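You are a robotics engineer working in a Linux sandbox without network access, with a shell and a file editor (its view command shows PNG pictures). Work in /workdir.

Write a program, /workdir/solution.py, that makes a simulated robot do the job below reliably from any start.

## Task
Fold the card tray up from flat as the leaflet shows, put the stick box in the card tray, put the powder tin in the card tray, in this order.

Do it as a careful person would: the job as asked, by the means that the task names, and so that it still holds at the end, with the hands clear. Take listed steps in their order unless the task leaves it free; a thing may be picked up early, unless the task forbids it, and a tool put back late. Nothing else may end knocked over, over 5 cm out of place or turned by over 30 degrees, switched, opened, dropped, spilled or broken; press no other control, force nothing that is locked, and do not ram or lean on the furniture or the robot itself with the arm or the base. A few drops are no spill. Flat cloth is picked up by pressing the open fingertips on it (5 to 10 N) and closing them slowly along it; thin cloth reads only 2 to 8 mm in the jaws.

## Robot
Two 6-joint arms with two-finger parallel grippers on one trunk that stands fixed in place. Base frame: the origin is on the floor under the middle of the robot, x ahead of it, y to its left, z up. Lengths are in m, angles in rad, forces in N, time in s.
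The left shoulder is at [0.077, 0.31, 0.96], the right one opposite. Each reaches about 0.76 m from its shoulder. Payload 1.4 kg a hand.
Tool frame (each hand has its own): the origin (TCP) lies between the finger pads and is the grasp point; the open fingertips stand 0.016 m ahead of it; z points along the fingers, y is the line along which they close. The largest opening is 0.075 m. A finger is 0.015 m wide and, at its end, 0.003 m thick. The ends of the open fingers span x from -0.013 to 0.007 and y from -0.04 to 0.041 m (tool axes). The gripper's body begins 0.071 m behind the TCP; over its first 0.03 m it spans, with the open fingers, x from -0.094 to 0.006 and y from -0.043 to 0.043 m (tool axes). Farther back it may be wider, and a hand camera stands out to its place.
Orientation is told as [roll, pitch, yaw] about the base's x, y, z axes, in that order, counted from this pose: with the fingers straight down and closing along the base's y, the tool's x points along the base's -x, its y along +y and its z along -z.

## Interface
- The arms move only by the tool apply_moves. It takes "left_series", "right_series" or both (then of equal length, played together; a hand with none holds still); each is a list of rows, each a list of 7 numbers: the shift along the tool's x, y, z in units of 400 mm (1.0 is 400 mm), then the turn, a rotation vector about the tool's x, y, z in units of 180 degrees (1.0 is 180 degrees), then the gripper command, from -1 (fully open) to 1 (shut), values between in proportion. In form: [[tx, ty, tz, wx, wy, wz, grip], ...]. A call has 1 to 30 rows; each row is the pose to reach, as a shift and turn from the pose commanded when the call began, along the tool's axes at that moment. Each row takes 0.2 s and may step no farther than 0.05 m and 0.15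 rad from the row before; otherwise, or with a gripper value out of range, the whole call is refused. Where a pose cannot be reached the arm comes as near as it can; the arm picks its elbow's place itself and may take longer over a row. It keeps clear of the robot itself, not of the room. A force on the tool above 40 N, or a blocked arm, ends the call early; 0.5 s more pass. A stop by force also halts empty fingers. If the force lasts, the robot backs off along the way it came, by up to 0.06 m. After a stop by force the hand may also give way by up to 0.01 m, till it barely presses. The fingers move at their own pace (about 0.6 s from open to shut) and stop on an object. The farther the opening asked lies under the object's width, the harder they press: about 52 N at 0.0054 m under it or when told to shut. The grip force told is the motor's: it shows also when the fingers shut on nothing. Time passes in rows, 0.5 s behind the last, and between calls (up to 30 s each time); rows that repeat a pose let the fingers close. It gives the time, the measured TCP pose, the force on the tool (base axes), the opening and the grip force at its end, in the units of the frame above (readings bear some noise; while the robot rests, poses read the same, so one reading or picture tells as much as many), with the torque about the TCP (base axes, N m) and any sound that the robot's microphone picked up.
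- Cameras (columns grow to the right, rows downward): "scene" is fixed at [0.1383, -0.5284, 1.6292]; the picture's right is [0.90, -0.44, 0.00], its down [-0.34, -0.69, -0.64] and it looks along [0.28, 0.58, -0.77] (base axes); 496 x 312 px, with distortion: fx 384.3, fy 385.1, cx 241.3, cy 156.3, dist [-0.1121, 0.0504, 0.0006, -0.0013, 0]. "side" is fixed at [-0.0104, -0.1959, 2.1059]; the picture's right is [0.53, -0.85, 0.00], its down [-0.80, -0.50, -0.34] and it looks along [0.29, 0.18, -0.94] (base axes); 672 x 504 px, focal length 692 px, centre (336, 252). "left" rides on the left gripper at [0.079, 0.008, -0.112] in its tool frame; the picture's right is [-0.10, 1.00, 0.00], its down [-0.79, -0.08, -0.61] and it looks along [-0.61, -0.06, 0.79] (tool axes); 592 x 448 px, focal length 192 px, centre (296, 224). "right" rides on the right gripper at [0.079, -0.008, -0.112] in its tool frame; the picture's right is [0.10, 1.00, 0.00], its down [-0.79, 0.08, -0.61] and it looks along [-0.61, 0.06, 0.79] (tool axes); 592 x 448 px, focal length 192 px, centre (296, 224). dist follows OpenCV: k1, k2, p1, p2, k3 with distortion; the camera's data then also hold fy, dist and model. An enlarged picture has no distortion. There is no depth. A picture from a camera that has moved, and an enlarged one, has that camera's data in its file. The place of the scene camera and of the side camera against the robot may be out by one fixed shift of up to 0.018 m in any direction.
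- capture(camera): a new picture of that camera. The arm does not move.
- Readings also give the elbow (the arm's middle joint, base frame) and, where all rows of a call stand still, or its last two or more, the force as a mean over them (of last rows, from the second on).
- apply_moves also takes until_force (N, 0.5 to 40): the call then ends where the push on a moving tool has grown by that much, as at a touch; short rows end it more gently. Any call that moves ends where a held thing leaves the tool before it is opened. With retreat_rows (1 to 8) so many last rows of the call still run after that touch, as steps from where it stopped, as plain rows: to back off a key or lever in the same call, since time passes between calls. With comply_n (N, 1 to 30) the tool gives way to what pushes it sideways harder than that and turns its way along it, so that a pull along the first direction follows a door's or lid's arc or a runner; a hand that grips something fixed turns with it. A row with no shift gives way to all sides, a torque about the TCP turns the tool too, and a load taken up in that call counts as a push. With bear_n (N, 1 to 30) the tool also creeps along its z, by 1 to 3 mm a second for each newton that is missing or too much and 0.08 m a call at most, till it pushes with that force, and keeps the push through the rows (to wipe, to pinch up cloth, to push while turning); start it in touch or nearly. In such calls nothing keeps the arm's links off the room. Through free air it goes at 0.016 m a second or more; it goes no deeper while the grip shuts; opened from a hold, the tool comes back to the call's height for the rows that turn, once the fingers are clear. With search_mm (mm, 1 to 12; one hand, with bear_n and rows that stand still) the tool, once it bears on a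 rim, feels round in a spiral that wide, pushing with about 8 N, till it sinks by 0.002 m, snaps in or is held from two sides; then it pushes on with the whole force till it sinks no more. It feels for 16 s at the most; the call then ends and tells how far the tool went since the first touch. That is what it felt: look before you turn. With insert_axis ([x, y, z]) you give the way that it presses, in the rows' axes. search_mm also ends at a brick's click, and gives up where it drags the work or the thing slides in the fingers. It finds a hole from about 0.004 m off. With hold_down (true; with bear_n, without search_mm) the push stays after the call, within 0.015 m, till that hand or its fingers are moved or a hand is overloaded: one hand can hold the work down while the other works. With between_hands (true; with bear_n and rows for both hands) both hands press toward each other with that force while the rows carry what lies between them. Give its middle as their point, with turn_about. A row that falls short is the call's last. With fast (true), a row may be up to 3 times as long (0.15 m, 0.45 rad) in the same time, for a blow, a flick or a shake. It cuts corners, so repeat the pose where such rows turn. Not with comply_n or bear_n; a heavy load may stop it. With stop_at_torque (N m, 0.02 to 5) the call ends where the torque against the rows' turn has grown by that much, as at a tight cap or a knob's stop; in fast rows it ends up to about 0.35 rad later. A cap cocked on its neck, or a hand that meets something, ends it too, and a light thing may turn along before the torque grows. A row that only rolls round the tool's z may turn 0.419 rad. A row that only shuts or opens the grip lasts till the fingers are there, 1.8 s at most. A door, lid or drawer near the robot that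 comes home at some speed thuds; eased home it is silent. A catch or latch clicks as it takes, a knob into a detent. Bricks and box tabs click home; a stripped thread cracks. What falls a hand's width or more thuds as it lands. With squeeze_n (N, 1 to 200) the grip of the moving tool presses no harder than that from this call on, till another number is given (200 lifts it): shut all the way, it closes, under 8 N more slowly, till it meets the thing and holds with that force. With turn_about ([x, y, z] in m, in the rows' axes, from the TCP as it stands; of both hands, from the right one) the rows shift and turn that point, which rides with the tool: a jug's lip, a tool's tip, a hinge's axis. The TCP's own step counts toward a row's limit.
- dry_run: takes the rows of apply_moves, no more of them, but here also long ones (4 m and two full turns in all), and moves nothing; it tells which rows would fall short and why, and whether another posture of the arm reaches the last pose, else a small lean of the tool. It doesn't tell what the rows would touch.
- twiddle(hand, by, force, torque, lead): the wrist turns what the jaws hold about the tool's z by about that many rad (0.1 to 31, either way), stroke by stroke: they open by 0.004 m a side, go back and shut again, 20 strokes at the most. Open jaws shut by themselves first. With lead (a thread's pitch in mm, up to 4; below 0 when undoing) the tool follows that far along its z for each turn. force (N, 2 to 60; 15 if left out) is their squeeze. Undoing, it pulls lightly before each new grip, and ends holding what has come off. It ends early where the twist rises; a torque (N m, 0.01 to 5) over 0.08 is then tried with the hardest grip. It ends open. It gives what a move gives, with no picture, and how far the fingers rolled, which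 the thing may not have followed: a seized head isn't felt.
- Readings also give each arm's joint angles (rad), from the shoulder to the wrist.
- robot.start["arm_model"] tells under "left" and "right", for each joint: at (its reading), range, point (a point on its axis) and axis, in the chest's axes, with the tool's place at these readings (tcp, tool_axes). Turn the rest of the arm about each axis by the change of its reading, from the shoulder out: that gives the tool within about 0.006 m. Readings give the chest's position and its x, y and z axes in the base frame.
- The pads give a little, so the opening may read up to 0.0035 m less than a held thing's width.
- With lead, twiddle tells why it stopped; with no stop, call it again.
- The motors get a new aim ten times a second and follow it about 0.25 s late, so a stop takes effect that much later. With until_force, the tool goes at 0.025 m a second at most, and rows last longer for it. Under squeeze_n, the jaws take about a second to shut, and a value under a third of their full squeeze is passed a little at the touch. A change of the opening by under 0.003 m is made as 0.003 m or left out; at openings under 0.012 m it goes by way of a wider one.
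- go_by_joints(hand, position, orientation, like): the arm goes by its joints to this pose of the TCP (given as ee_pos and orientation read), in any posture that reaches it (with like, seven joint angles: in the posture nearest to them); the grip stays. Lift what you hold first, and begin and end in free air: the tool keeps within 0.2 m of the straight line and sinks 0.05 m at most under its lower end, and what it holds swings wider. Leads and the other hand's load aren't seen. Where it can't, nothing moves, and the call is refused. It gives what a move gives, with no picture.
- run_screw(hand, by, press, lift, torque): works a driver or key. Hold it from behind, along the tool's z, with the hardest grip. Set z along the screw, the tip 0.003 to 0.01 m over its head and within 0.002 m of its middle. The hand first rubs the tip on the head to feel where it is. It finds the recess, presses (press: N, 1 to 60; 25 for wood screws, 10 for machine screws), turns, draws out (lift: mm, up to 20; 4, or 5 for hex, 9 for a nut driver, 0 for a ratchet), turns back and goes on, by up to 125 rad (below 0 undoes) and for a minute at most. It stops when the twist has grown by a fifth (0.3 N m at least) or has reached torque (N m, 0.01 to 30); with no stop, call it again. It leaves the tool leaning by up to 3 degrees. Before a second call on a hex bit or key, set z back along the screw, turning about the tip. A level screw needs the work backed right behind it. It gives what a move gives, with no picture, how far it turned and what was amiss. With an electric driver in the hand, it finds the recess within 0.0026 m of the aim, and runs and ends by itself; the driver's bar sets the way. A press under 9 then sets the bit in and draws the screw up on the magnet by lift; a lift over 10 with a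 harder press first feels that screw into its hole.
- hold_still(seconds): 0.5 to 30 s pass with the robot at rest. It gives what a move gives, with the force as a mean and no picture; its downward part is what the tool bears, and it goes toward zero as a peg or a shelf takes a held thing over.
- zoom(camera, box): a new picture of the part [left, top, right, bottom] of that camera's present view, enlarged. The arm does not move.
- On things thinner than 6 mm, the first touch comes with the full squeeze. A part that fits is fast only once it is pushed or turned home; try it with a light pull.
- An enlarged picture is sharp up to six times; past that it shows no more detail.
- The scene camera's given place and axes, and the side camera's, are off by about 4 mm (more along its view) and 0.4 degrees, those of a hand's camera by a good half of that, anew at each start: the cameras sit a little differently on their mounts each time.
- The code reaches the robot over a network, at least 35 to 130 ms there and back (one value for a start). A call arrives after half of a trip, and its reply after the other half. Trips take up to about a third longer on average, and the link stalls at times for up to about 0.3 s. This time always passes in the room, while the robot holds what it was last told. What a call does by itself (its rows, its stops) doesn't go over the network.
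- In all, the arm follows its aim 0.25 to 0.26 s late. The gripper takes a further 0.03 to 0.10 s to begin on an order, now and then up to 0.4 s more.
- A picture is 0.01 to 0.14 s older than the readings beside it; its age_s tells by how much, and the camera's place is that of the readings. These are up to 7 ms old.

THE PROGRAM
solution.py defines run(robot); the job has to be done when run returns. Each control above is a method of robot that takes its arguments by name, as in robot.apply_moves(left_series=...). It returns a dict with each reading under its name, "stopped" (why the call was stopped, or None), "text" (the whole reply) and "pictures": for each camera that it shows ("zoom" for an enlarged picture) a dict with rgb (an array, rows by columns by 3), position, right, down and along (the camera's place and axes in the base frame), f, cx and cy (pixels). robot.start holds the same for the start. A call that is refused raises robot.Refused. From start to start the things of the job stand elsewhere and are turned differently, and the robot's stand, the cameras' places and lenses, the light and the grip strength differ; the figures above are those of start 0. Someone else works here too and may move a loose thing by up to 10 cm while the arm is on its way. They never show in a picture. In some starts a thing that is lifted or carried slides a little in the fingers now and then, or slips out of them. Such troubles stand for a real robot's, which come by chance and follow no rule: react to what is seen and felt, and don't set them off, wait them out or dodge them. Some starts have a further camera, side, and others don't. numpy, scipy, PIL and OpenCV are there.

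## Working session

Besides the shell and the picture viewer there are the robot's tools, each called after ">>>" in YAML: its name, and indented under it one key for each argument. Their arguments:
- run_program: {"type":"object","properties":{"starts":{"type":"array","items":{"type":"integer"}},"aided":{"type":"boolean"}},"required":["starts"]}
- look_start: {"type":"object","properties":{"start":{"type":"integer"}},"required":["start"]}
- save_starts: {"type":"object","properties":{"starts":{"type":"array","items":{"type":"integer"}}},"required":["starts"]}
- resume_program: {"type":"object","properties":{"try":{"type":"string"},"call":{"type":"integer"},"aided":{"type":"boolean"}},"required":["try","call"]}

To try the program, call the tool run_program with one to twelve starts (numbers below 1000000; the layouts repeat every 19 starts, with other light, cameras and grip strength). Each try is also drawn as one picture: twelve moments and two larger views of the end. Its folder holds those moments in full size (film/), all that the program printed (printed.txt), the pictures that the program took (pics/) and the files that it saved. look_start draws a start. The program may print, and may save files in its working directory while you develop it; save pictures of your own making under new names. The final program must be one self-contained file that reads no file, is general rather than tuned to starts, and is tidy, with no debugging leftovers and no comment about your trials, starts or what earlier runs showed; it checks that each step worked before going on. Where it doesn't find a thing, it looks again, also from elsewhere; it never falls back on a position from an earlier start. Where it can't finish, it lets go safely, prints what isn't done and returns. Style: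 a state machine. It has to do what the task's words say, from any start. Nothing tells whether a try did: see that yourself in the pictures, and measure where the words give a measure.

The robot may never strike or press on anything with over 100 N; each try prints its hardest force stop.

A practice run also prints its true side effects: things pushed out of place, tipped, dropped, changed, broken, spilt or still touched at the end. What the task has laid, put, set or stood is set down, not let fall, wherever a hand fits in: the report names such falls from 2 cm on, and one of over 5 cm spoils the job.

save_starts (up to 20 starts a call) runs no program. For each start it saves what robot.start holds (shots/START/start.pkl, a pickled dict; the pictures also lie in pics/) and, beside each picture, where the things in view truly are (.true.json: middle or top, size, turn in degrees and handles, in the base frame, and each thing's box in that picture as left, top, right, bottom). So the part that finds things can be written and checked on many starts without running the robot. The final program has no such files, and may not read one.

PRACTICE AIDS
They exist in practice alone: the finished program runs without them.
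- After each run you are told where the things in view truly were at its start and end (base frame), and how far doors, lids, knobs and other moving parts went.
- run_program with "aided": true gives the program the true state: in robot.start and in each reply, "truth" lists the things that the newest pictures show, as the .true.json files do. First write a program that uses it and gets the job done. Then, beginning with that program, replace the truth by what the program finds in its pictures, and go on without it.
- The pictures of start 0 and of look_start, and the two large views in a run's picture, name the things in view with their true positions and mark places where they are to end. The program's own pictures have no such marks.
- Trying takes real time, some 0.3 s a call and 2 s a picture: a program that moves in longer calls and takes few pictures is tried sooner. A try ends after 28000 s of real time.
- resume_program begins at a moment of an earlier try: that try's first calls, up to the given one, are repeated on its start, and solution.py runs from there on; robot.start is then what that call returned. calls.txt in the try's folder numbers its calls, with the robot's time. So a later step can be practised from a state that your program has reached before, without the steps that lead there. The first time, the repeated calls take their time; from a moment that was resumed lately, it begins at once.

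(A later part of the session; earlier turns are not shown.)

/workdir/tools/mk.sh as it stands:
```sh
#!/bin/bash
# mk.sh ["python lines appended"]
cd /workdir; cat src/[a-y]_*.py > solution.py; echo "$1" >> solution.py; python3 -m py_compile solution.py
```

>>> run_program:
  starts: [1,2,10,11,17,3,6,9]
  aided: true

```text
start 1: the program ran to its end; ended at 674 s after 250 calls; force stops 0; side effects: card tray is still touched; picture: runs/071_start1/film.png
truly, at the start (base frame, m): card tray middle [0.328, 0.004, 0.75], turned -53.0 degrees; stick box middle [0.454, 0.35, 0.76], turned -176.0 degrees; card tray inside top [0.331, 0.007, 0.752], turned -53.0 degrees; powder tin middle [0.493, -0.265, 0.771], turned -172.0 degrees; card tray right front ear middle [0.332, -0.16, 0.75], turned to 0.0 degrees (shut 90.0, open 0.0); card tray front wall middle [0.251, -0.053, 0.75], turned to 0.0 degrees (shut 90.0, open 0.0); card tray right outer wall middle [0.41, -0.106, 0.75], turned to 0.0 degrees (shut 90.0, open 0.0); card tray right wall top middle [0.429, -0.132, 0.75], turned to 0.0 degrees (shut 90.0, open 0.0); card tray right inner wall middle [0.448, -0.158, 0.75], turned to 0.0 degrees (shut 90.0, open 0.0); card tray right back ear middle [0.484, -0.048, 0.75], turned to 0.0 degrees (shut 90.0, open 0.0); card tray back wall middle [0.405, 0.061, 0.75], turned to 0.0 degrees (shut 90.0, open 0.0); card tray left front ear middle [0.172, 0.056, 0.75], turned to 0.0 degrees (shut 90.0, open 0.0); card tray left outer wall middle [0.246, 0.115, 0.75], turned to 0.0 degrees (shut 90.0, open 0.0); card tray left wall top middle [0.227, 0.141, 0.75], turned to 0.0 degrees (shut 90.0, open 0.0); leaflet middle [0.624, -0.028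, 0.881], turned -88.0 degrees; card tray left back ear middle [0.323, 0.169, 0.75], turned to 0.0 degrees (shut 90.0, open 0.0)
truly, at the end (base frame, m): card tray middle [0.373, 0.001, 0.75], turned -115.0 degrees; stick box middle [0.454, 0.35, 0.76], turned -176.0 degrees; card tray inside top [0.377, -0.001, 0.752], turned -115.0 degrees; powder tin middle [0.493, -0.265, 0.771], turned -172.0 degrees; card tray back wall middle [0.45, -0.035, 0.773], turned to 51.4 degrees (shut 90.0, open 0.0); card tray right outer wall middle [0.315, -0.124, 0.75], turned to 0.1 degrees (shut 90.0, open 0.0); card tray front wall middle [0.288, 0.04, 0.761], turned to 21.6 degrees (shut 90.0, open 0.0); card tray right back ear middle [0.392, -0.157, 0.772], turned to -0.2 degrees (shut 90.0, open 0.0); card tray right wall top middle [0.301, -0.153, 0.75], turned to -0.0 degrees (shut 90.0, open 0.0); card tray right front ear middle [0.233, -0.082, 0.761], turned to -0.1 degrees (shut 90.0, open 0.0); card tray right inner wall middle [0.288, -0.182, 0.75], turned to 0.0 degrees (shut 90.0, open 0.0); card tray left front ear middle [0.347, 0.162, 0.761], turned to 0.1 degrees (shut 90.0, open 0.0); card tray left outer wall middle [0.432, 0.125, 0.75], turned to 0.1 degrees (shut 90.0, open 0.0); card tray left back ear middle [0.506, 0.087, 0.772], turned to -0.0 degrees (shut 90.0, open 0.0); card tray left wall top middle [0.445, 0.155, 0.75], turned to 0.1 degrees (shut 90.0, open 0.0); card tray left inner wall middle [0.459, 0.183, 0.75], turned to -0.1 degrees (shut 90.0, open 0.0)
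truly, parts that move: card tray right front ear turns from 90 (shut) to 0 (open) degrees: 0 at the start, -0.5 to 0.1 on the way, -0.1 at the end; card tray front wall turns from 90 (shut) to 0 (open) degrees: 0 at the start, 0 to 51.1 on the way, 21.6 at the end; card tray right outer wall turns from 90 (shut) to 0 (open) degrees: 0 at the start, 0 to 3.3 on the way, 0.1 at the end; card tray right wall top turns from 90 (shut) to 0 (open) degrees: 0 at the start, 0 to 0 on the way, -0 at the end; card tray right inner wall turns from 90 (shut) to 0 (open) degrees: 0 at the start, 0 to 0 on the way, 0 at the end; card tray right back ear turns from 90 (shut) to 0 (open) degrees: 0 at the start, -0.2 to 0 on the way, -0.2 at the end; card tray back wall turns from 90 (shut) to 0 (open) degrees: 0 at the start, 0 to 91.6 on the way, 51.4 at the end; card tray left front ear turns from 90 (shut) to 0 (open) degrees: 0 at the start, 0 to 0.2 on the way, 0.1 at the end
fold_wall: the right arm stopped short: out of reach
move_tray: the tray is not where it was
move_tray: the tray is not where it was

start 2: the program ran to its end; ended at 809 s after 271 calls; force stops 0; side effects: none; picture: runs/071_start2/film.png
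truly, at the start (base frame, m): card tray middle [0.306, -0.031, 0.739], turned 88.0 degrees; stick box middle [0.438, 0.179, 0.748], turned -53.0 degrees; card tray inside top [0.302, -0.031, 0.74], turned 88.0 degrees; powder tin middle [0.386, -0.413, 0.759], turned 52.0 degrees; card tray left outer wall middle [0.301, -0.169, 0.739], turned to 0.0 degrees (shut 90.0, open 0.0); card tray left wall top middle [0.3, -0.201, 0.739], turned to 0.0 degrees (shut 90.0, open 0.0); card tray left inner wall middle [0.298, -0.233, 0.739], turned to 0.0 degrees (shut 90.0, open 0.0); card tray left back ear middle [0.207, -0.162, 0.739], turned to 0.0 degrees (shut 90.0, open 0.0); card tray left front ear middle [0.395, -0.17, 0.739], turned to 0.0 degrees (shut 90.0, open 0.0); card tray back wall middle [0.211, -0.028, 0.739], turned to 0.0 degrees (shut 90.0, open 0.0); card tray front wall middle [0.402, -0.035, 0.739], turned to 0.0 degrees (shut 90.0, open 0.0); card tray right inner wall middle [0.314, 0.17, 0.739], turned to 0.0 degrees (shut 90.0, open 0.0); card tray right wall top middle [0.313, 0.138, 0.739], turned to 0.0 degrees (shut 90.0, open 0.0); card tray right outer wall middle [0.312, 0.106, 0.739], turned to 0.0 degrees (shut 90.0, open 0.0); leaflet middle [0.614, -0.071, 0.87], turned -98.0 degrees; card tray right back ear middle [0.217, 0.107, 0.739], turned to 0.0 degrees (shut 90.0, open 0.0)
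truly, at the end (base frame, m): card tray middle [0.333, -0.004, 0.739], turned 82.0 degrees; stick box middle [0.541, 0.15, 0.748], turned 79.0 degrees; card tray inside top [0.329, -0.003, 0.74], turned 82.0 degrees; powder tin middle [0.386, -0.413, 0.759], turned 52.0 degrees; card tray left inner wall middle [0.306, -0.204, 0.739], turned to -0.0 degrees (shut 90.0, open 0.0); card tray right inner wall middle [0.359, 0.196, 0.739], turned to 0.0 degrees (shut 90.0, open 0.0); card tray left wall top middle [0.31, -0.172, 0.739], turned to 0.0 degrees (shut 90.0, open 0.0); card tray right back ear middle [0.26, 0.142, 0.752], turned to 0.2 degrees (shut 90.0, open 0.0); card tray right wall top middle [0.355, 0.164, 0.739], turned to -0.0 degrees (shut 90.0, open 0.0); card tray left outer wall middle [0.314, -0.14, 0.739], turned to 0.1 degrees (shut 90.0, open 0.0); card tray left front ear middle [0.398, -0.149, 0.761], turned to -0.0 degrees (shut 90.0, open 0.0); card tray left back ear middle [0.224, -0.125, 0.751], turned to 0.0 degrees (shut 90.0, open 0.0); card tray right outer wall middle [0.351, 0.132, 0.739], turned to 0.0 degrees (shut 90.0, open 0.0); card tray right front ear middle [0.433, 0.118, 0.761], turned to 1.1 degrees (shut 90.0, open 0.0); card tray back wall middle [0.241, 0.008, 0.752], turned to 26.7 degrees (shut 90.0, open 0.0); card tray front wall middle [0.417, -0.015, 0.762], turned to 51.5 degrees (shut 90.0, open 0.0)
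truly, parts that move: card tray left outer wall turns from 90 (shut) to 0 (open) degrees: 0 at the start, 0 to 2 on the way, 0.1 at the end; card tray left wall top turns from 90 (shut) to 0 (open) degrees: 0 at the start, 0 to 0 on the way, 0 at the end; card tray left inner wall turns from 90 (shut) to 0 (open) degrees: 0 at the start, 0 to 0 on the way, -0 at the end; card tray left back ear turns from 90 (shut) to 0 (open) degrees: 0 at the start, 0 to 0.1 on the way, 0 at the end; card tray left front ear turns from 90 (shut) to 0 (open) degrees: 0 at the start, 0 to 0 on the way, -0 at the end; card tray back wall turns from 90 (shut) to 0 (open) degrees: 0 at the start, 0 to 52.3 on the way, 26.7 at the end; card tray front wall turns from 90 (shut) to 0 (open) degrees: 0 at the start, 0 to 91 on the way, 51.5 at the end; card tray right inner wall turns from 90 (shut) to 0 (open) degrees: 0 at the start, 0 to 0 on the way, 0 at the end
move_tray: the right camera does not find the tray
recover: the left camera does not find the tray
Not done: the tray is not folded; the stick box is not in the tray; the powder tin is not in the tray

start 10: the program ran to its end; ended at 673 s after 220 calls; force stops 0; side effects: none; picture: runs/071_start10/film.png
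truly, at the start (base frame, m): card tray middle [0.303, 0.166, 0.742], turned -59.0 degrees; stick box middle [0.424, 0.426, 0.751], turned 142.0 degrees; card tray inside top [0.306, 0.168, 0.743], turned -59.0 degrees; powder tin middle [0.46, -0.131, 0.762], turned 161.0 degrees; card tray left back ear middle [0.315, 0.33, 0.742], turned to 0.0 degrees (shut 90.0, open 0.0); card tray left outer wall middle [0.233, 0.285, 0.742], turned to 0.0 degrees (shut 90.0, open 0.0); card tray left wall top middle [0.216, 0.312, 0.742], turned to 0.0 degrees (shut 90.0, open 0.0); card tray back wall middle [0.385, 0.215, 0.742], turned to 0.0 degrees (shut 90.0, open 0.0); card tray left inner wall middle [0.2, 0.34, 0.742], turned to 0.0 degrees (shut 90.0, open 0.0); card tray left front ear middle [0.153, 0.234, 0.742], turned to 0.0 degrees (shut 90.0, open 0.0); card tray front wall middle [0.221, 0.117, 0.742], turned to 0.0 degrees (shut 90.0, open 0.0); card tray right inner wall middle [0.406, -0.007, 0.742], turned to 0.0 degrees (shut 90.0, open 0.0); leaflet middle [0.57, 0.146, 0.873], turned -76.0 degrees; card tray right back ear middle [0.453, 0.099, 0.742], turned to 0.0 degrees (shut 90.0, open 0.0); card tray right wall top middle [0.39, 0.02, 0.742], turned to 0.0 degrees (shut 90.0, open 0.0); card tray right front ear middle [0.291, 0.002, 0.742], turned to 0.0 degrees (shut 90.0, open 0.0)
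truly, at the end (base frame, m): card tray middle [0.316, 0.051, 0.742], turned -70.0 degrees; stick box middle [0.424, 0.426, 0.751], turned 142.0 degrees; card tray inside top [0.32, 0.053, 0.743], turned -70.0 degrees; powder tin middle [0.501, -0.141, 0.762], turned 22.0 degrees; card tray left inner wall middle [0.248, 0.241, 0.742], turned to -0.1 degrees (shut 90.0, open 0.0); card tray left back ear middle [0.353, 0.208, 0.761], turned to -0.0 degrees (shut 90.0, open 0.0); card tray left wall top middle [0.259, 0.211, 0.742], turned to -0.0 degrees (shut 90.0, open 0.0); card tray left outer wall middle [0.27, 0.181, 0.742], turned to 0.1 degrees (shut 90.0, open 0.0); card tray left front ear middle [0.185, 0.147, 0.755], turned to -0.0 degrees (shut 90.0, open 0.0); card tray right front ear middle [0.277, -0.106, 0.755], turned to 0.0 degrees (shut 90.0, open 0.0); card tray right inner wall middle [0.385, -0.138, 0.742], turned to 0.0 degrees (shut 90.0, open 0.0); card tray right wall top middle [0.374, -0.108, 0.742], turned to 0.0 degrees (shut 90.0, open 0.0); card tray back wall middle [0.399, 0.081, 0.762], turned to 42.3 degrees (shut 90.0, open 0.0); card tray right outer wall middle [0.363, -0.078, 0.742], turned to 0.0 degrees (shut 90.0, open 0.0); leaflet middle [0.574, 0.149, 0.873], turned -75.0 degrees; card tray front wall middle [0.23, 0.02, 0.755], turned to 27.7 degrees (shut 90.0, open 0.0)
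truly, parts that move: card tray left back ear turns from 90 (shut) to 0 (open) degrees: 0 at the start, 0 to 0 on the way, -0 at the end; card tray left outer wall turns from 90 (shut) to 0 (open) degrees: 0 at the start, 0 to 1.4 on the way, 0.1 at the end; card tray left wall top turns from 90 (shut) to 0 (open) degrees: 0 at the start, -1.5 to 0 on the way, -0 at the end; card tray back wall turns from 90 (shut) to 0 (open) degrees: 0 at the start, 0 to 92 on the way, 42.3 at the end; card tray left inner wall turns from 90 (shut) to 0 (open) degrees: 0 at the start, -1.5 to 0 on the way, -0.1 at the end; card tray left front ear turns from 90 (shut) to 0 (open) degrees: 0 at the start, 0 to 0 on the way, -0 at the end; card tray front wall turns from 90 (shut) to 0 (open) degrees: 0 at the start, 0 to 53.1 on the way, 27.7 at the end; card tray right inner wall turns from 90 (shut) to 0 (open) degrees: 0 at the start, 0 to 0 on the way, 0 at the end
fold_wall: the right camera does not find the tray
Not done: the tray is not folded; the stick box is not in the tray; the powder tin is not in the tray

start 11: the program ran to its end; ended at 539 s after 177 calls; force stops 0; side effects: card tray is still touched; picture: runs/071_start11/film.png
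truly, at the start (base frame, m): card tray middle [0.622, 0.02, 0.738], turned -61.0 degrees; stick box middle [0.436, 0.301, 0.747], turned -29.0 degrees; card tray inside top [0.625, 0.022, 0.739], turned -61.0 degrees; powder tin middle [0.626, -0.22, 0.758], turned 163.0 degrees; card tray left inner wall middle [0.525, 0.197, 0.738], turned to 0.0 degrees (shut 90.0, open 0.0)
truly, at the end (base frame, m): card tray middle [0.458, 0.06, 0.738], turned -117.0 degrees; stick box middle [0.6, 0.368, 0.747], turned 1.0 degrees; card tray inside top [0.462, 0.059, 0.739], turned -117.0 degrees; powder tin middle [0.626, -0.22, 0.758], turned 163.0 degrees; card tray back wall middle [0.535, 0.021, 0.759], turned to 46.6 degrees (shut 90.0, open 0.0); card tray right outer wall middle [0.395, -0.062, 0.738], turned to 0.2 degrees (shut 90.0, open 0.0); card tray front wall middle [0.381, 0.1, 0.759], turned to 45.4 degrees (shut 90.0, open 0.0); card tray right back ear middle [0.473, -0.099, 0.758], turned to 0.0 degrees (shut 90.0, open 0.0); card tray right wall top middle [0.38, -0.091, 0.738], turned to -0.0 degrees (shut 90.0, open 0.0); card tray right front ear middle [0.32, -0.02, 0.758], turned to 0.0 degrees (shut 90.0, open 0.0); card tray left front ear middle [0.444, 0.219, 0.758], turned to 0.0 degrees (shut 90.0, open 0.0); card tray right inner wall middle [0.366, -0.119, 0.738], turned to -0.0 degrees (shut 90.0, open 0.0); card tray left outer wall middle [0.521, 0.183, 0.738], turned to 0.0 degrees (shut 90.0, open 0.0); card tray left back ear middle [0.596, 0.141, 0.758], turned to 0.0 degrees (shut 90.0, open 0.0); card tray left wall top middle [0.536, 0.211, 0.738], turned to 0.0 degrees (shut 90.0, open 0.0); card tray left inner wall middle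 [0.551, 0.24, 0.738], turned to -0.0 degrees (shut 90.0, open 0.0)
truly, parts that move: card tray left inner wall turns from 90 (shut) to 0 (open) degrees: 0 at the start, 0 to 0 on the way, -0 at the end; card tray left front ear turns from 90 (shut) to 0 (open) degrees: 0 at the start, 0 to 0.1 on the way, 0 at the end; card tray left wall top turns from 90 (shut) to 0 (open) degrees: 0 at the start, 0 to 0 on the way, 0 at the end; card tray left outer wall turns from 90 (shut) to 0 (open) degrees: 0 at the start, 0 to 2.2 on the way, 0 at the end; card tray front wall turns from 90 (shut) to 0 (open) degrees: 0 at the start, 0 to 82 on the way, 45.4 at the end; card tray right front ear turns from 90 (shut) to 0 (open) degrees: 0 at the start, 0 to 0 on the way, 0 at the end; card tray left back ear turns from 90 (shut) to 0 (open) degrees: 0 at the start, 0 to 0 on the way, 0 at the end; card tray right outer wall turns from 90 (shut) to 0 (open) degrees: 0 at the start, 0 to 1.7 on the way, 0.2 at the end
crease_walls: the left arm does not reach that far
fold_wall: the left camera does not find the tray
fold_wall: the right camera does not find the tray

start 17: the program ran to its end; ended at 604 s after 215 calls; force stops 0; side effects: card tray is still touched; card tray front is still touched; picture: runs/071_start17/film.png
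truly, at the start (base frame, m): card tray middle [0.314, -0.12, 0.738], turned 104.0 degrees; stick box middle [0.356, 0.235, 0.747], turned -49.0 degrees; card tray inside top [0.31, -0.121, 0.739], turned 104.0 degrees; powder tin middle [0.527, -0.254, 0.758], turned 135.0 degrees; card tray left outer wall middle [0.346, -0.254, 0.738], turned to 0.0 degrees (shut 90.0, open 0.0); card tray left back ear middle [0.254, -0.273, 0.738], turned to 0.0 degrees (shut 90.0, open 0.0); card tray left wall top middle [0.354, -0.285, 0.738], turned to 0.0 degrees (shut 90.0, open 0.0); card tray left inner wall middle [0.361, -0.316, 0.738], turned to 0.0 degrees (shut 90.0, open 0.0); card tray back wall middle [0.221, -0.143, 0.738], turned to 0.0 degrees (shut 90.0, open 0.0); card tray left front ear middle [0.437, -0.229, 0.738], turned to 0.0 degrees (shut 90.0, open 0.0); card tray right inner wall middle [0.267, 0.076, 0.738], turned to 0.0 degrees (shut 90.0, open 0.0); card tray right wall top middle [0.274, 0.045, 0.738], turned to 0.0 degrees (shut 90.0, open 0.0); card tray front wall middle [0.407, -0.098, 0.738], turned to 0.0 degrees (shut 90.0, open 0.0); card tray right outer wall middle [0.282, 0.014, 0.738], turned to 0.0 degrees (shut 90.0, open 0.0); card tray right front ear middle [0.374, 0.033, 0.738], turned to 0.0 degrees (shut 90.0, open 0.0); card tray right back ear middle [0.191, -0.011, 0.738], turned to 0.0 degrees (shut 90.0, open 0.0)
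truly, at the end (base frame, m): card tray middle [0.38, -0.018, 0.738], turned 93.0 degrees; stick box middle [0.489, 0.296, 0.747], turned 11.0 degrees; card tray inside top [0.376, -0.018, 0.739], turned 93.0 degrees; powder tin middle [0.527, -0.254, 0.758], turned 135.0 degrees; card tray back wall middle [0.311, -0.022, 0.767], turned to 86.1 degrees (shut 90.0, open 0.0); card tray right front ear middle [0.446, 0.12, 0.765], turned to 0.1 degrees (shut 90.0, open 0.0); card tray right outer wall middle [0.372, 0.119, 0.738], turned to 0.0 degrees (shut 90.0, open 0.0); card tray left back ear middle [0.313, -0.156, 0.765], turned to -10.7 degrees (shut 90.0, open 0.0); card tray front wall middle [0.454, -0.014, 0.766], turned to 74.8 degrees (shut 90.0, open 0.0); card tray left outer wall middle [0.387, -0.156, 0.738], turned to 0.1 degrees (shut 90.0, open 0.0); card tray right wall top middle [0.37, 0.151, 0.738], turned to -0.0 degrees (shut 90.0, open 0.0); card tray right back ear middle [0.298, 0.112, 0.765], turned to -10.7 degrees (shut 90.0, open 0.0); card tray right inner wall middle [0.368, 0.183, 0.738], turned to -0.0 degrees (shut 90.0, open 0.0); card tray left wall top middle [0.389, -0.188, 0.738], turned to -0.0 degrees (shut 90.0, open 0.0); card tray left front ear middle [0.461, -0.149, 0.764], turned to -0.0 degrees (shut 90.0, open 0.0); card tray left inner wall middle [0.391, -0.22, 0.738], turned to -0.0 degrees (shut 90.0, open 0.0)
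truly, parts that move: card tray left outer wall turns from 90 (shut) to 0 (open) degrees: 0 at the start, 0 to 3.7 on the way, 0.1 at the end; card tray left back ear turns from 90 (shut) to 0 (open) degrees: 0 at the start, -24.2 to 0.3 on the way, -10.7 at the end; card tray left wall top turns from 90 (shut) to 0 (open) degrees: 0 at the start, 0 to 0 on the way, -0 at the end; card tray left inner wall turns from 90 (shut) to 0 (open) degrees: 0 at the start, 0 to 0 on the way, -0 at the end; card tray back wall turns from 90 (shut) to 0 (open) degrees: 0 at the start, 0 to 145 on the way, 86.1 at the end; card tray left front ear turns from 90 (shut) to 0 (open) degrees: 0 at the start, 0 to 0 on the way, -0 at the end; card tray right inner wall turns from 90 (shut) to 0 (open) degrees: 0 at the start, 0 to 0 on the way, -0 at the end; card tray right wall top turns from 90 (shut) to 0 (open) degrees: 0 at the start, 0 to 0 on the way, -0 at the end
fold_wall: the left arm stopped short: out of reach
fold_wall: the left arm stopped short: out of reach
fold_wall: the left arm stopped short: out of reach

start 3: the program ran to its end; ended at 775 s after 280 calls; force stops 0; side effects: card tray is still touched; picture: runs/071_start3/film.png
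truly, at the start (base frame, m): card tray middle [0.46, 0.101, 0.74], turned 109.0 degrees; stick box middle [0.355, 0.411, 0.749], turned 151.0 degrees; card tray inside top [0.457, 0.1, 0.741], turned 109.0 degrees; powder tin middle [0.58, -0.146, 0.76], turned 63.0 degrees; card tray right back ear middle [0.328, 0.198, 0.74], turned to 0.0 degrees (shut 90.0, open 0.0); card tray right wall top middle [0.406, 0.262, 0.74], turned to 0.0 degrees (shut 90.0, open 0.0); card tray right outer wall middle [0.416, 0.231, 0.74], turned to 0.0 degrees (shut 90.0, open 0.0); card tray right inner wall middle [0.395, 0.292, 0.74], turned to 0.0 degrees (shut 90.0, open 0.0); card tray back wall middle [0.37, 0.07, 0.74], turned to 0.0 degrees (shut 90.0, open 0.0); card tray right front ear middle [0.506, 0.259, 0.74], turned to 0.0 degrees (shut 90.0, open 0.0); card tray front wall middle [0.551, 0.132, 0.74], turned to 0.0 degrees (shut 90.0, open 0.0); card tray left back ear middle [0.415, -0.057, 0.74], turned to 0.0 degrees (shut 90.0, open 0.0); card tray left outer wall middle [0.505, -0.029, 0.74], turned to 0.0 degrees (shut 90.0, open 0.0); card tray left wall top middle [0.515, -0.06, 0.74], turned to 0.0 degrees (shut 90.0, open 0.0); card tray left front ear middle [0.593, 0.004, 0.74], turned to 0.0 degrees (shut 90.0, open 0.0); leaflet middle [0.727, 0.129, 0.871], turned -91.0 degrees
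truly, at the end (base frame, m): card tray middle [0.411, -0.013, 0.74], turned 67.0 degrees; stick box middle [0.355, 0.411, 0.749], turned 151.0 degrees; card tray inside top [0.407, -0.011, 0.741], turned 67.0 degrees; powder tin middle [0.58, -0.146, 0.76], turned 63.0 degrees; card tray front wall middle [0.488, -0.045, 0.763], turned to 53.6 degrees (shut 90.0, open 0.0); card tray left outer wall middle [0.358, -0.139, 0.74], turned to 0.2 degrees (shut 90.0, open 0.0); card tray back wall middle [0.324, 0.024, 0.749], turned to 18.5 degrees (shut 90.0, open 0.0); card tray left front ear middle [0.436, -0.169, 0.762], turned to -0.0 degrees (shut 90.0, open 0.0); card tray left wall top middle [0.345, -0.169, 0.74], turned to 0.0 degrees (shut 90.0, open 0.0); card tray left back ear middle [0.273, -0.101, 0.749], turned to -0.0 degrees (shut 90.0, open 0.0); card tray left inner wall middle [0.333, -0.199, 0.74], turned to 0.0 degrees (shut 90.0, open 0.0); card tray right outer wall middle [0.464, 0.114, 0.74], turned to 0.0 degrees (shut 90.0, open 0.0); card tray right back ear middle [0.377, 0.147, 0.749], turned to -0.1 degrees (shut 90.0, open 0.0); card tray right front ear middle [0.539, 0.08, 0.762], turned to 0.0 degrees (shut 90.0, open 0.0); card tray right wall top middle [0.476, 0.144, 0.74], turned to 0.0 degrees (shut 90.0, open 0.0); card tray right inner wall middle [0.489, 0.174, 0.74], turned to -0.0 degrees (shut 90.0, open 0.0)
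truly, parts that move: card tray right back ear turns from 90 (shut) to 0 (open) degrees: 0 at the start, -0.1 to 0.1 on the way, -0.1 at the end; card tray right wall top turns from 90 (shut) to 0 (open) degrees: 0 at the start, 0 to 0 on the way, 0 at the end; card tray right outer wall turns from 90 (shut) to 0 (open) degrees: 0 at the start, 0 to 2.7 on the way, 0 at the end; card tray right inner wall turns from 90 (shut) to 0 (open) degrees: 0 at the start, 0 to 0 on the way, -0 at the end; card tray back wall turns from 90 (shut) to 0 (open) degrees: 0 at the start, 0 to 47.1 on the way, 18.5 at the end; card tray right front ear turns from 90 (shut) to 0 (open) degrees: 0 at the start, 0 to 0 on the way, 0 at the end; card tray front wall turns from 90 (shut) to 0 (open) degrees: 0 at the start, 0 to 93.7 on the way, 53.6 at the end; card tray left back ear turns from 90 (shut) to 0 (open) degrees: 0 at the start, 0 to 0.1 on the way, -0 at the end
fold_wall: the left camera does not find the tray
fold_wall: the left camera does not find the tray
fold_wall: the left camera does not find the tray

start 6: the program ran to its end; ended at 1082 s after 413 calls; force stops 0; side effects: none; picture: runs/071_start6/film.png
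truly, at the start (base frame, m): card tray middle [0.492, 0.069, 0.735], turned -60.0 degrees; stick box middle [0.353, 0.342, 0.744], turned 81.0 degrees; card tray inside top [0.495, 0.071, 0.736], turned -60.0 degrees; powder tin middle [0.71, -0.207, 0.755], turned -148.0 degrees; card tray left inner wall middle [0.391, 0.244, 0.735], turned to 0.0 degrees (shut 90.0, open 0.0); card tray left wall top middle [0.407, 0.216, 0.735], turned to 0.0 degrees (shut 90.0, open 0.0); card tray left front ear middle [0.343, 0.139, 0.735], turned to 0.0 degrees (shut 90.0, open 0.0); card tray left outer wall middle [0.423, 0.188, 0.735], turned to 0.0 degrees (shut 90.0, open 0.0); card tray left back ear middle [0.506, 0.233, 0.735], turned to 0.0 degrees (shut 90.0, open 0.0); card tray front wall middle [0.409, 0.021, 0.735], turned to 0.0 degrees (shut 90.0, open 0.0); card tray back wall middle [0.575, 0.117, 0.735], turned to 0.0 degrees (shut 90.0, open 0.0); card tray right front ear middle [0.477, -0.095, 0.735], turned to 0.0 degrees (shut 90.0, open 0.0); card tray right outer wall middle [0.56, -0.05, 0.735], turned to 0.0 degrees (shut 90.0, open 0.0); card tray right back ear middle [0.64, -0.001, 0.735], turned to 0.0 degrees (shut 90.0, open 0.0)
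truly, at the end (base frame, m): card tray middle [0.388, 0.015, 0.735], turned -89.0 degrees; stick box middle [0.353, 0.342, 0.744], turned 81.0 degrees; card tray inside top [0.392, 0.015, 0.736], turned -89.0 degrees; powder tin middle [0.71, -0.207, 0.755], turned -148.0 degrees; card tray left inner wall middle [0.383, 0.216, 0.735], turned to -0.0 degrees (shut 90.0, open 0.0); card tray left front ear middle [0.291, 0.147, 0.743], turned to -0.1 degrees (shut 90.0, open 0.0); card tray left wall top middle [0.384, 0.185, 0.735], turned to -0.0 degrees (shut 90.0, open 0.0); card tray right inner wall middle [0.392, -0.187, 0.735], turned to -0.0 degrees (shut 90.0, open 0.0); card tray right front ear middle [0.298, -0.122, 0.743], turned to -0.1 degrees (shut 90.0, open 0.0); card tray left outer wall middle [0.384, 0.152, 0.735], turned to 0.0 degrees (shut 90.0, open 0.0); card tray right wall top middle [0.392, -0.155, 0.735], turned to 0.1 degrees (shut 90.0, open 0.0); card tray right outer wall middle [0.391, -0.123, 0.735], turned to 0.0 degrees (shut 90.0, open 0.0); card tray left back ear middle [0.467, 0.151, 0.757], turned to -0.0 degrees (shut 90.0, open 0.0); card tray right back ear middle [0.474, -0.118, 0.757], turned to -0.0 degrees (shut 90.0, open 0.0); card tray front wall middle [0.293, 0.013, 0.744], turned to 17.8 degrees (shut 90.0, open 0.0); card tray back wall middle [0.472, 0.017, 0.758], turned to 53.1 degrees (shut 90.0, open 0.0)
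truly, parts that move: card tray left inner wall turns from 90 (shut) to 0 (open) degrees: 0 at the start, 0 to 0 on the way, -0 at the end; card tray left wall top turns from 90 (shut) to 0 (open) degrees: 0 at the start, 0 to 0 on the way, -0 at the end; card tray left front ear turns from 90 (shut) to 0 (open) degrees: 0 at the start, -0.1 to 0.1 on the way, -0.1 at the end; card tray left outer wall turns from 90 (shut) to 0 (open) degrees: 0 at the start, 0 to 2.2 on the way, 0 at the end; card tray left back ear turns from 90 (shut) to 0 (open) degrees: 0 at the start, 0 to 0 on the way, -0 at the end; card tray front wall turns from 90 (shut) to 0 (open) degrees: 0 at the start, 0 to 46.2 on the way, 17.8 at the end; card tray back wall turns from 90 (shut) to 0 (open) degrees: 0 at the start, 0 to 91.8 on the way, 53.1 at the end; card tray right front ear turns from 90 (shut) to 0 (open) degrees: 0 at the start, -0.1 to 0 on the way, -0.1 at the end
fold_wall: the left camera does not find the tray
fold_wall: the right camera does not find the tray
Not done: the tray is not folded; the stick box is not in the tray; the powder tin is not in the tray

start 9: the program ran to its end; ended at 1440 s after 612 calls; force stops 0; side effects: none; picture: runs/071_start9/film.png
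truly, at the start (base frame, m): card tray middle [0.477, -0.064, 0.748], turned -70.0 degrees; stick box middle [0.708, 0.13, 0.757], turned -93.0 degrees; card tray inside top [0.481, -0.062, 0.749], turned -70.0 degrees; powder tin middle [0.517, -0.414, 0.768], turned -40.0 degrees; card tray left inner wall middle [0.407, 0.125, 0.748], turned to 0.0 degrees (shut 90.0, open 0.0); card tray right front ear middle [0.436, -0.223, 0.748], turned to 0.0 degrees (shut 90.0, open 0.0); card tray left wall top middle [0.418, 0.095, 0.748], turned to 0.0 degrees (shut 90.0, open 0.0); card tray left outer wall middle [0.43, 0.065, 0.748], turned to 0.0 degrees (shut 90.0, open 0.0); card tray left front ear middle [0.342, 0.03, 0.748], turned to 0.0 degrees (shut 90.0, open 0.0)
truly, at the end (base frame, m): card tray middle [0.375, -0.008, 0.748], turned -85.0 degrees; stick box middle [0.369, 0.027, 0.76], turned -85.0 degrees; card tray inside top [0.379, -0.008, 0.749], turned -85.0 degrees; powder tin middle [0.591, -0.347, 0.768], turned -43.0 degrees; card tray right wall top middle [0.384, -0.113, 0.806], turned to 88.2 degrees (shut 90.0, open 0.0); card tray left wall top middle [0.365, 0.097, 0.806], turned to 89.0 degrees (shut 90.0, open 0.0); card tray right outer wall middle [0.385, -0.116, 0.777], turned to 89.5 degrees (shut 90.0, open 0.0); card tray left outer wall middle [0.365, 0.1, 0.777], turned to 89.5 degrees (shut 90.0, open 0.0); card tray left back ear middle [0.402, 0.1, 0.776], turned to 89.6 degrees (shut 90.0, open 0.0); card tray right front ear middle [0.347, -0.116, 0.776], turned to 89.6 degrees (shut 90.0, open 0.0); card tray right inner wall middle [0.384, -0.109, 0.778], turned to 91.1 degrees (shut 90.0, open 0.0); card tray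 left inner wall middle [0.366, 0.093, 0.777], turned to 90.3 degrees (shut 90.0, open 0.0); card tray right back ear middle [0.421, -0.109, 0.776], turned to 89.6 degrees (shut 90.0, open 0.0); card tray left front ear middle [0.329, 0.093, 0.776], turned to 89.6 degrees (shut 90.0, open 0.0); card tray back wall middle [0.441, -0.002, 0.777], turned to 89.4 degrees (shut 90.0, open 0.0); card tray front wall middle [0.308, -0.014, 0.777], turned to 89.4 degrees (shut 90.0, open 0.0)
truly, parts that move: card tray left inner wall turns from 90 (shut) to 0 (open) degrees: 0 at the start, 0 to 106.2 on the way, 90.3 at the end; card tray right front ear turns from 90 (shut) to 0 (open) degrees: 0 at the start, -24.2 to 143.6 on the way, 89.6 at the end; card tray left wall top turns from 90 (shut) to 0 (open) degrees: 0 at the start, 0 to 99.5 on the way, 89 at the end; card tray left outer wall turns from 90 (shut) to 0 (open) degrees: 0 at the start, 0 to 90.5 on the way, 89.5 at the end; card tray left front ear turns from 90 (shut) to 0 (open) degrees: 0 at the start, -24.2 to 150.8 on the way, 89.6 at the end; card tray left back ear turns from 90 (shut) to 0 (open) degrees: 0 at the start, -11.5 to 151.1 on the way, 89.6 at the end; card tray front wall turns from 90 (shut) to 0 (open) degrees: 0 at the start, 0 to 145 on the way, 89.4 at the end; card tray back wall turns from 90 (shut) to 0 (open) degrees: 0 at the start, 0 to 140.3 on the way, 89.4 at the end
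pack: the powder tin is not to be seen
pack: the powder tin is not to be seen
pack: the powder tin is not to be seen
```

```bash
cd /workdir && for s in 1 3 6 17; do echo == $s; cut -c1-210 runs/071_start$s/out.txt | head -14; done
```

```text
== 1
 4 r ERR tray[5 9 2]
0 survey | W 0 0 @[328 4] 37 
 55 l ERR tray[-7 16 2]
8 crease_walls room 20 l [-50 135]10[-12 6] pin [0 -91]113[32 -18] | W 26 48 @[335 8] 4 ERR tray[-6 14 2]
 69 right hand out of reach, approached as far as the arm can row 5 (row 5: the arm would meet the robot's body; short by 0.007 m and 0.0 rad)
57 fold_wall -1 room 18 r [80 -134]180[0 -10] pin [-50 0]90[-37 0] TROUBLE 69 the right arm stopped short: out of reach | W 26 47 @[335 6] 4
69 recover | W 26 47 @[315 32] 5 
87 move_tray room 20 l [0 88]0[0 0] | W 25 53 @[327 15] -0 
 136 l ERR w-=78/25 tray[-9 -49 0]
117 fold_wall -1 room 18 l [-80 -134]0[0 0] pin [50 20]60[23 -13] | W 25 52 @[363 2] -23 ERR w-=78/25 tray[-8 -41 0]
138 move_tray room 20 r [0 -88]180[0 0] TROUBLE 145 the tray is not where it was | W 25 52 @[362 4] -23
 154 l ERR tray[-9 20 -1]
145 recover | W 25 52 @[362 4] -23 ERR tray[-6 15 -1]
 171 l ERR tray[-5 11 0]
== 3
0 survey | W 0 0 @[460 101] 19 
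8 crease_walls room 17 l [-75 135]10[-12 6] pin [-50 -91]-151[0 -14] | W 22 48 @[387 -5] 2 
68 fold_wall -1 room 17 l [-80 -136]0[0 -10] pin [50 20]60[23 -13] TROUBLE 87 the left camera does not find the tray | W 19 48 @[419 -14] -18
87 recover | W 19 48 @[418 -13] -19 
105 move_tray room 20 r [0 88]180[15 0] | W 18 54 @[383 -6] -2 
135 fold_wall -1 room 17 l [-80 -137]0[0 -10] pin [50 20]60[23 -13] TROUBLE 151 the left camera does not find the tray | W 18 54 @[413 -16] -21
151 recover | W 18 54 @[413 -15] -22 
169 move_tray room 20 r [45 88]180[0 0] | W 18 54 @[382 -1] -5 
200 fold_wall -1 room 17 l [-80 -138]0[0 -10] pin [50 20]60[23 -13] TROUBLE 216 the left camera does not find the tray | W 18 54 @[411 -12] -24
216 recover | W 18 54 @[410 -9] -24 
234 move_tray room 20 r [45 88]180[0 0] | W 17 54 @[381 -2] -3 
264 fold_wall -1 room 17 l [-80 -138]0[0 -10] pin [50 20]60[23 -13] TROUBLE 280 the left camera does not find the tray | W 18 54 @[411 -13] -23
END 280 sim 775 real 894 cpu 122
== 6
 7 l ERR tray[-9 5 -5]
0 survey | W 0 0 @[492 69] 30 ERR powder tin[-44 44 0]
8 crease_walls room 20 l [-50 135]11[-23 6] pin [0 -91]1[7 -12] | W 23 50 @[390 11] 3 
63 fold_wall -1 room 17 r [80 -135]180[0 -10] pin [-50 20]120[-23 -13] | W 21 49 @[420 23] 23 
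84 move_tray room 20 l [0 88]0[-15 0] | W 19 53 @[389 16] -1 
118 fold_wall -1 room 18 r [80 -136]180[0 -10] pin [-50 20]120[-23 -13] | W 19 52 @[422 26] 19 
139 move_tray room 20 l [0 88]0[-15 0] | W 18 53 @[387 18] -3 
173 fold_wall -1 room 17 l [-80 -137]0[0 -10] pin [50 20]60[23 -13] TROUBLE 192 the left camera does not find the tray | W 19 53 @[417 9] -21
192 recover | W 19 53 @[416 9] -21 
210 move_tray room 20 r [0 88]180[15 0] | W 18 53 @[385 13] 2 
241 fold_wall -1 room 17 r [80 -137]180[0 -10] pin [-50 20]120[-23 -13] TROUBLE 257 the right camera does not find the tray | W 18 52 @[417 25] 22
257 recover | W 18 52 @[416 24] 22 
275 move_tray room 20 l [-45 88]0[0 0] | W 18 53 @[386 15] 3 
305 fold_wall -1 room 17 r [80 -137]180[0 -10] pin [-50 20]120[-23 -13] | W 19 52 @[417 27] 23 
== 17
 4 r ERR tray[1 12 -1]
0 survey | W 0 0 @[314 -120] 13 
8 clear_away stick box | W 0 0 @[314 -120] 13 
26 crease_walls room 13 l [-50 135]11[-23 6] pin [20 -91]143[37 0] | W 23 47 @[368 -16] 8 
81 fold_wall -1 room 18 l [-80 -135]0[0 -10] pin [50 0]90[37 0] | W 48 46 @[376 -16] 3 
99 fold_wall -1 room 18 l [-80 -120]0[0 -10] pin [50 0]90[37 0] | W 86 46 L e -11 0 R e -11 0 @[377 -16] 3 
 128 left hand out of reach, approached as far as the arm can row 10 (row 10: the arm would meet the other arm; short by 0.009 m and 0.017 rad)
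113 fold_wall 1 room 18 l [-80 121]0[-15 10] pin [50 -40]60[0 0] TROUBLE 128 the left arm stopped short: out of reach | W 86 74 L e -11 0 R e -11 0 @[377 -16] 3
128 recover | W 86 47 L e -11 0 R e -11 0 @[378 -17] 3 
 157 left hand out of reach, approached as far as the arm can row 10 (row 10: the arm would meet the other arm; short by 0.009 m and 0.017 rad)
146 fold_wall 1 room 18 l [-80 120]0[-15 10] pin [50 -40]60[0 0] TROUBLE 157 the left arm stopped short: out of reach | W 86 74 L e -11 0 R e -11 0 @[378 -17] 3
157 recover | W 86 47 L e -11 0 R e -11 0 @[379 -18] 3 
 186 left hand out of reach, approached as far as the arm can row 10 (row 10: the arm would meet the other arm; short by 0.012 m and 0.017 rad)
175 fold_wall 1 room 18 l [-80 121]0[-15 10] pin [50 -40]60[0 0] TROUBLE 186 the left arm stopped short: out of reach | W 86 74 L e -11 0 R e -11 0 @[379 -18] 3
```

```bash
cd /workdir && grep -h -E "crease_walls|fold_wall" runs/063_start4/out.txt runs/068_*/out.txt runs/069_start12/out.txt runs/071_start9/out.txt | grep -v TROUB | cut -c1-150; for s in 2 10 11; do echo == $s; cut -c1-200 runs/071_start$s/out.txt | head -12; done; tail -12 runs/071_start9/out.txt | cut -c1-200
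```

```text
8 crease_walls room 19 l [-75 -135]0[0 -5] pin [-20 91]120[23 13] | W 47 26 @[368 -39] 2 
75 fold_wall -1 room 18 l [-80 -121]0[0 -10] pin [50 0]90[37 0] | W 88 26 L e -13 0 R e -13 0 @[368 -38] 2 
93 fold_wall 1 room 18 l [-80 133]0[-15 10] pin [50 -20]60[12 -7] | W 88 86 L e -13 -9 R e -13 -9 @[368 -39] 2 
8 crease_walls room 19 r [75 135]180[23 5] pin [20 -91]179[-7 -12] | W 24 50 @[383 3] -5 
81 fold_wall -1 room 17 r [80 -136]180[0 -10] pin [-50 20]120[-23 -13] | W 84 50 L e -1 0 R e -1 0 @[385 2] -4 
102 fold_wall 1 room 18 r [80 118]180[15 10] pin [-50 -20]120[-12 -7] | W 84 82 L e -1 -1 R e -1 -1 @[380 1] -7 
8 crease_walls room 20 r [50 -135]180[0 -5] pin [0 91]60[-23 13] | W 46 26 @[405 -26] 3 
72 fold_wall -1 room 18 l [-80 -121]0[0 -10] pin [50 0]90[37 0] | W 88 26 L e -13 0 R e -13 0 @[405 -25] 3 
90 fold_wall 1 room 18 r [80 133]180[0 0] pin [-50 -20]120[-23 -13] | W 88 87 L e -13 -12 R e -13 -12 @[405 -26] 3 
27 crease_walls room 19 r [20 -135]180[12 -5] pin [-20 91]150[-23 13] | W 47 32 @[398 -4] 2 
101 fold_wall -1 room 18 l [-80 -121]0[0 -10] pin [50 0]90[37 0] | W 87 32 L e -13 0 R e -13 0 @[398 -3] 2 
119 fold_wall 1 room 18 l [-80 130]0[0 0] pin [50 -20]60[23 -13] | W 87 85 L e -13 -8 R e -13 -8 @[398 -1] 2 
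163 crease_walls room 19 r [50 -135]180[0 -6] pin [0 91]60[-23 13] | W 44 28 @[381 -14] 3 
226 fold_wall -1 room 18 l [-80 -123]0[0 -10] pin [50 0]90[37 0] | W 88 28 L e -13 0 R e -13 0 @[380 -13] 2 
244 fold_wall 1 room 18 l [-80 132]0[-15 10] pin [50 -20]60[12 -7] | W 88 84 L e -13 -1 R e -13 -1 @[380 -13] 3 
16 crease_walls room 13 r [50 -135]180[0 -6] pin [-20 91]90[-27 0] | W 44 28 @[393 -5] 0 
65 fold_wall -1 room 18 r [80 -123]180[0 -10] pin [-50 0]117[-23 13] | W 86 28 L e -10 0 R e -10 0 @[396 -4] 2 
83 fold_wall 1 room 18 l [-80 133]0[-15 0] pin [50 -20]60[12 -7] | W 86 20 L e -10 0 R e -10 0 @[340 -18] 34 
138 fold_wall 1 room 18 l [-80 136]0[0 0] pin [50 -20]60[23 -13] | W 86 84 L e -10 -1 R e -10 -1 @[375 0] 2 
== 2
0 survey | W 0 0 @[306 -31] -2 
12 clear_away stick box | W 0 0 @[306 -31] -2 
31 slide_blank room 20 l [-100 62]0[0 0] | W 0 0 @[323 -11] -2 
31 slide_blank room 20 l [-100 62]0[0 0] | W 0 0 @[323 -11] -2 
42 crease_walls room 3 r [75 135]180[0 4] pin [-20 -91]37[-37 0] | W 27 46 L e 0 -1 @[324 0] -1 
88 fold_wall -1 room 14 l [-80 -133]0[0 10] pin [50 0]90[37 0] | W 26 46 L e 0 -1 @[331 -2] -5 
109 fold_wall -1 room 18 l [-80 -133]0[-15 10] pin [50 0]61[12 7] | W 27 46 L e 0 -1 @[337 -5] -9 ERR w+=37/46
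131 fold_wall -1 room 18 l [-80 -133]0[-15 10] pin [50 0]61[12 7] | W 27 46 L e 0 -1 @[343 -9] -12 
 157 l ERR w-=66/27 tray[0 -39 0]
145 fold_wall -1 room 18 l [-80 -133]0[-15 0] pin [50 0]61[12 7] | W 27 45 L e 0 1 @[366 -24] -25 ERR w-=66/27 tray[0 -33 0]
159 move_tray room 20 r [0 -88]180[0 0] TROUBLE 166 the right camera does not find the tray | W 27 45 L e 0 1 @[366 -24] -25
166 recover TROUBLE 175 the left camera does not find the tray | W 27 45 L e 0 1 @[366 -24] -25
== 10
0 survey | W 0 0 @[303 166] 31 
8 clear_away powder tin | W 0 0 @[303 166] 31 
26 crease_walls room 10 l [-20 135]0[0 6] pin [50 -91]3[23 -13] | W 27 45 @[308 48] 11 
74 fold_wall -1 room 7 r [80 -133]180[15 10] pin [-50 0]119[-12 7] | W 27 44 @[314 52] 15 
92 fold_wall -1 room 15 r [80 -131]180[15 10] pin [-50 0]119[-12 7] | W 27 44 @[321 56] 19 
106 fold_wall -1 room 18 r [80 -132]180[15 10] pin [-50 0]119[-12 7] | W 27 44 @[327 61] 23 
120 fold_wall -1 room 18 r [80 -133]180[15 0] pin [-50 0]119[-12 7] TROUBLE 132 the right camera does not find the tray | W 28 44 @[346 78] 36
132 recover | W 28 44 @[346 77] 36 
150 move_tray room 20 l [0 88]0[0 0] | W 27 53 @[308 45] 14 
179 fold_wall -1 room 13 r [80 -133]180[15 10] pin [-50 0]119[-12 7] | W 28 42 @[311 48] 16 ERR w+=52/42
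200 fold_wall -1 room 13 r [80 -132]180[15 10] pin [-50 0]119[-12 7] | W 28 42 @[316 51] 20 ERR w+=52/42
END 220 sim 673 real 796 cpu 91
== 11
 4 r ERR tray[-8 13 -1]
0 survey | W 0 0 R e 0 ? @[622 20] 29 ERR tray[-9 3 -2]
16 clear_away stick box | W 0 0 R e 0 ? @[622 20] 29 
34 slide_blank room 20 l [-94 -90]120[0 0] | W 0 0 @[469 66] 28 
34 slide_blank room 20 l [-94 -90]120[0 0] | W 0 0 @[469 66] 28 
47 crease_walls room 20 l [-75 135]10[-12 4] pin [-50 -91]-153[0 -27] TROUBLE 88 the left arm does not reach that far | W 25 82 L e 0 0 o 1 0 0 o 1 0 0 @[444 73] -12
 100 l ERR w+=67/47
88 recover | W 25 47 @[426 75] -7 ERR w+=64/47
107 fold_wall -1 room 18 l [-80 -134]0[0 -10] pin [50 20]60[23 -13] TROUBLE 123 the left camera does not find the tray | W 27 47 @[450 64] -22
123 recover | W 27 47 @[450 65] -22 
141 fold_wall -1 room 18 l [-80 -133]0[0 -10] pin [50 20]63[27 0] TROUBLE 144 the right camera does not find the tray | W 27 47 @[450 65] -22
144 recover | W 27 47 @[450 65] -22 
362 roll_end -1 room 8 l [-193 0]90[-15 0] pin [80 66]180[24 0] | W 89 89 L e 90 90 o 90 80 99 R e 90 90 o 90 88 91 @[371 -4] 4 
388 seat_end -1 room 20 l [-104 0]0[0 0] | W 89 89 L e 90 90 o 90 89 90 R e 90 90 o 90 88 91 @[371 -5] 4 
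407 pack stick box | W 89 89 L e 90 90 o 90 89 90 R e 90 90 o 90 88 91 @[375 -8] 5 
425 pack stick box | W 89 89 L e 90 90 o 90 89 90 R e 90 90 o 90 88 91 @[375 -8] 5 
442 pack powder tin TROUBLE 471 the powder tin is not to be seen | W 89 89 L e 90 90 o 90 89 90 R e 90 90 o 90 88 91 @[375 -8] 5
471 recover | W 89 89 L e 90 90 o 90 89 90 R e 90 90 o 90 88 91 @[375 -8] 5 
489 pack powder tin TROUBLE 518 the powder tin is not to be seen | W 89 89 L e 90 90 o 90 89 90 R e 90 90 o 90 88 91 @[375 -8] 5
518 recover | W 89 89 L e 90 90 o 90 89 90 R e 90 90 o 90 88 91 @[375 -8] 5 
536 pack powder tin TROUBLE 565 the powder tin is not to be seen | W 89 89 L e 90 90 o 90 89 90 R e 90 90 o 90 88 91 @[375 -8] 5
565 recover | W 89 89 L e 90 90 o 90 89 90 R e 90 90 o 90 88 91 @[375 -8] 5 
583 pack powder tin TROUBLE 612 the powder tin is not to be seen | W 89 89 L e 90 90 o 90 89 90 R e 90 90 o 90 88 91 @[375 -8] 5
END 612 sim 1440 real 1587 cpu 156
```

```bash
cd /workdir && tools/mk.sh "STATE=('071_start3',68); SLOW=('fold_wall',); STOP_AFTER='fold_wall'; MAX_TROUBLE=1"
```

```text
(no output)
```

>>> resume_program:
  try: "071_start3"
  call: 68
  aided: true

```text
start 3: the program ran to its end; ended at 245 s after 29 calls; force stops 0; side effects: card tray is still touched; picture: runs/072_start3/film.png
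truly, at the start (base frame, m): card tray middle [0.46, 0.101, 0.74], turned 109.0 degrees; stick box middle [0.355, 0.411, 0.749], turned 151.0 degrees; card tray inside top [0.457, 0.1, 0.741], turned 109.0 degrees; powder tin middle [0.58, -0.146, 0.76], turned 63.0 degrees; card tray right back ear middle [0.328, 0.198, 0.74], turned to 0.0 degrees (shut 90.0, open 0.0); card tray right wall top middle [0.406, 0.262, 0.74], turned to 0.0 degrees (shut 90.0, open 0.0); card tray right outer wall middle [0.416, 0.231, 0.74], turned to 0.0 degrees (shut 90.0, open 0.0); card tray right inner wall middle [0.395, 0.292, 0.74], turned to 0.0 degrees (shut 90.0, open 0.0); card tray back wall middle [0.37, 0.07, 0.74], turned to 0.0 degrees (shut 90.0, open 0.0); card tray right front ear middle [0.506, 0.259, 0.74], turned to 0.0 degrees (shut 90.0, open 0.0); card tray front wall middle [0.551, 0.132, 0.74], turned to 0.0 degrees (shut 90.0, open 0.0); card tray left back ear middle [0.415, -0.057, 0.74], turned to 0.0 degrees (shut 90.0, open 0.0); card tray left outer wall middle [0.505, -0.029, 0.74], turned to 0.0 degrees (shut 90.0, open 0.0); card tray left wall top middle [0.515, -0.06, 0.74], turned to 0.0 degrees (shut 90.0, open 0.0); card tray left front ear middle [0.593, 0.004, 0.74], turned to 0.0 degrees (shut 90.0, open 0.0); leaflet middle [0.727, 0.129, 0.871], turned -91.0 degrees
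truly, at the end (base frame, m): card tray middle [0.419, -0.015, 0.74], turned 72.0 degrees; stick box middle [0.355, 0.411, 0.749], turned 151.0 degrees; card tray inside top [0.415, -0.013, 0.741], turned 72.0 degrees; powder tin middle [0.58, -0.146, 0.76], turned 63.0 degrees; card tray front wall middle [0.501, -0.041, 0.761], turned to 47.6 degrees (shut 90.0, open 0.0); card tray left outer wall middle [0.377, -0.146, 0.74], turned to 0.2 degrees (shut 90.0, open 0.0); card tray back wall middle [0.331, 0.013, 0.754], turned to 28.0 degrees (shut 90.0, open 0.0); card tray left front ear middle [0.459, -0.169, 0.76], turned to 0.0 degrees (shut 90.0, open 0.0); card tray left wall top middle [0.367, -0.176, 0.74], turned to -0.0 degrees (shut 90.0, open 0.0); card tray left back ear middle [0.291, -0.115, 0.753], turned to 0.0 degrees (shut 90.0, open 0.0); card tray left inner wall middle [0.357, -0.207, 0.74], turned to -0.0 degrees (shut 90.0, open 0.0); card tray right back ear middle [0.373, 0.141, 0.753], turned to -0.0 degrees (shut 90.0, open 0.0); card tray right outer wall middle [0.46, 0.116, 0.74], turned to 0.1 degrees (shut 90.0, open 0.0); card tray right front ear middle [0.541, 0.088, 0.76], turned to 0.0 degrees (shut 90.0, open 0.0); card tray right wall top middle [0.47, 0.147, 0.74], turned to 0.0 degrees (shut 90.0, open 0.0); card tray right inner wall middle [0.48, 0.178, 0.74], turned to 0.0 degrees (shut 90.0, open 0.0)
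truly, parts that move: card tray right back ear turns from 90 (shut) to 0 (open) degrees: 0 at the start, -0.1 to 0.1 on the way, -0 at the end; card tray right wall top turns from 90 (shut) to 0 (open) degrees: 0 at the start, 0 to 0 on the way, 0 at the end; card tray right outer wall turns from 90 (shut) to 0 (open) degrees: 0 at the start, 0 to 2.7 on the way, 0.1 at the end; card tray right inner wall turns from 90 (shut) to 0 (open) degrees: 0 at the start, 0 to 0 on the way, 0 at the end; card tray back wall turns from 90 (shut) to 0 (open) degrees: 0 at the start, 0 to 55.7 on the way, 28 at the end; card tray right front ear turns from 90 (shut) to 0 (open) degrees: 0 at the start, 0 to 0 on the way, 0 at the end; card tray front wall turns from 90 (shut) to 0 (open) degrees: 0 at the start, 0 to 83.9 on the way, 47.6 at the end; card tray left back ear turns from 90 (shut) to 0 (open) degrees: 0 at the start, 0 to 0.1 on the way, 0 at the end
```

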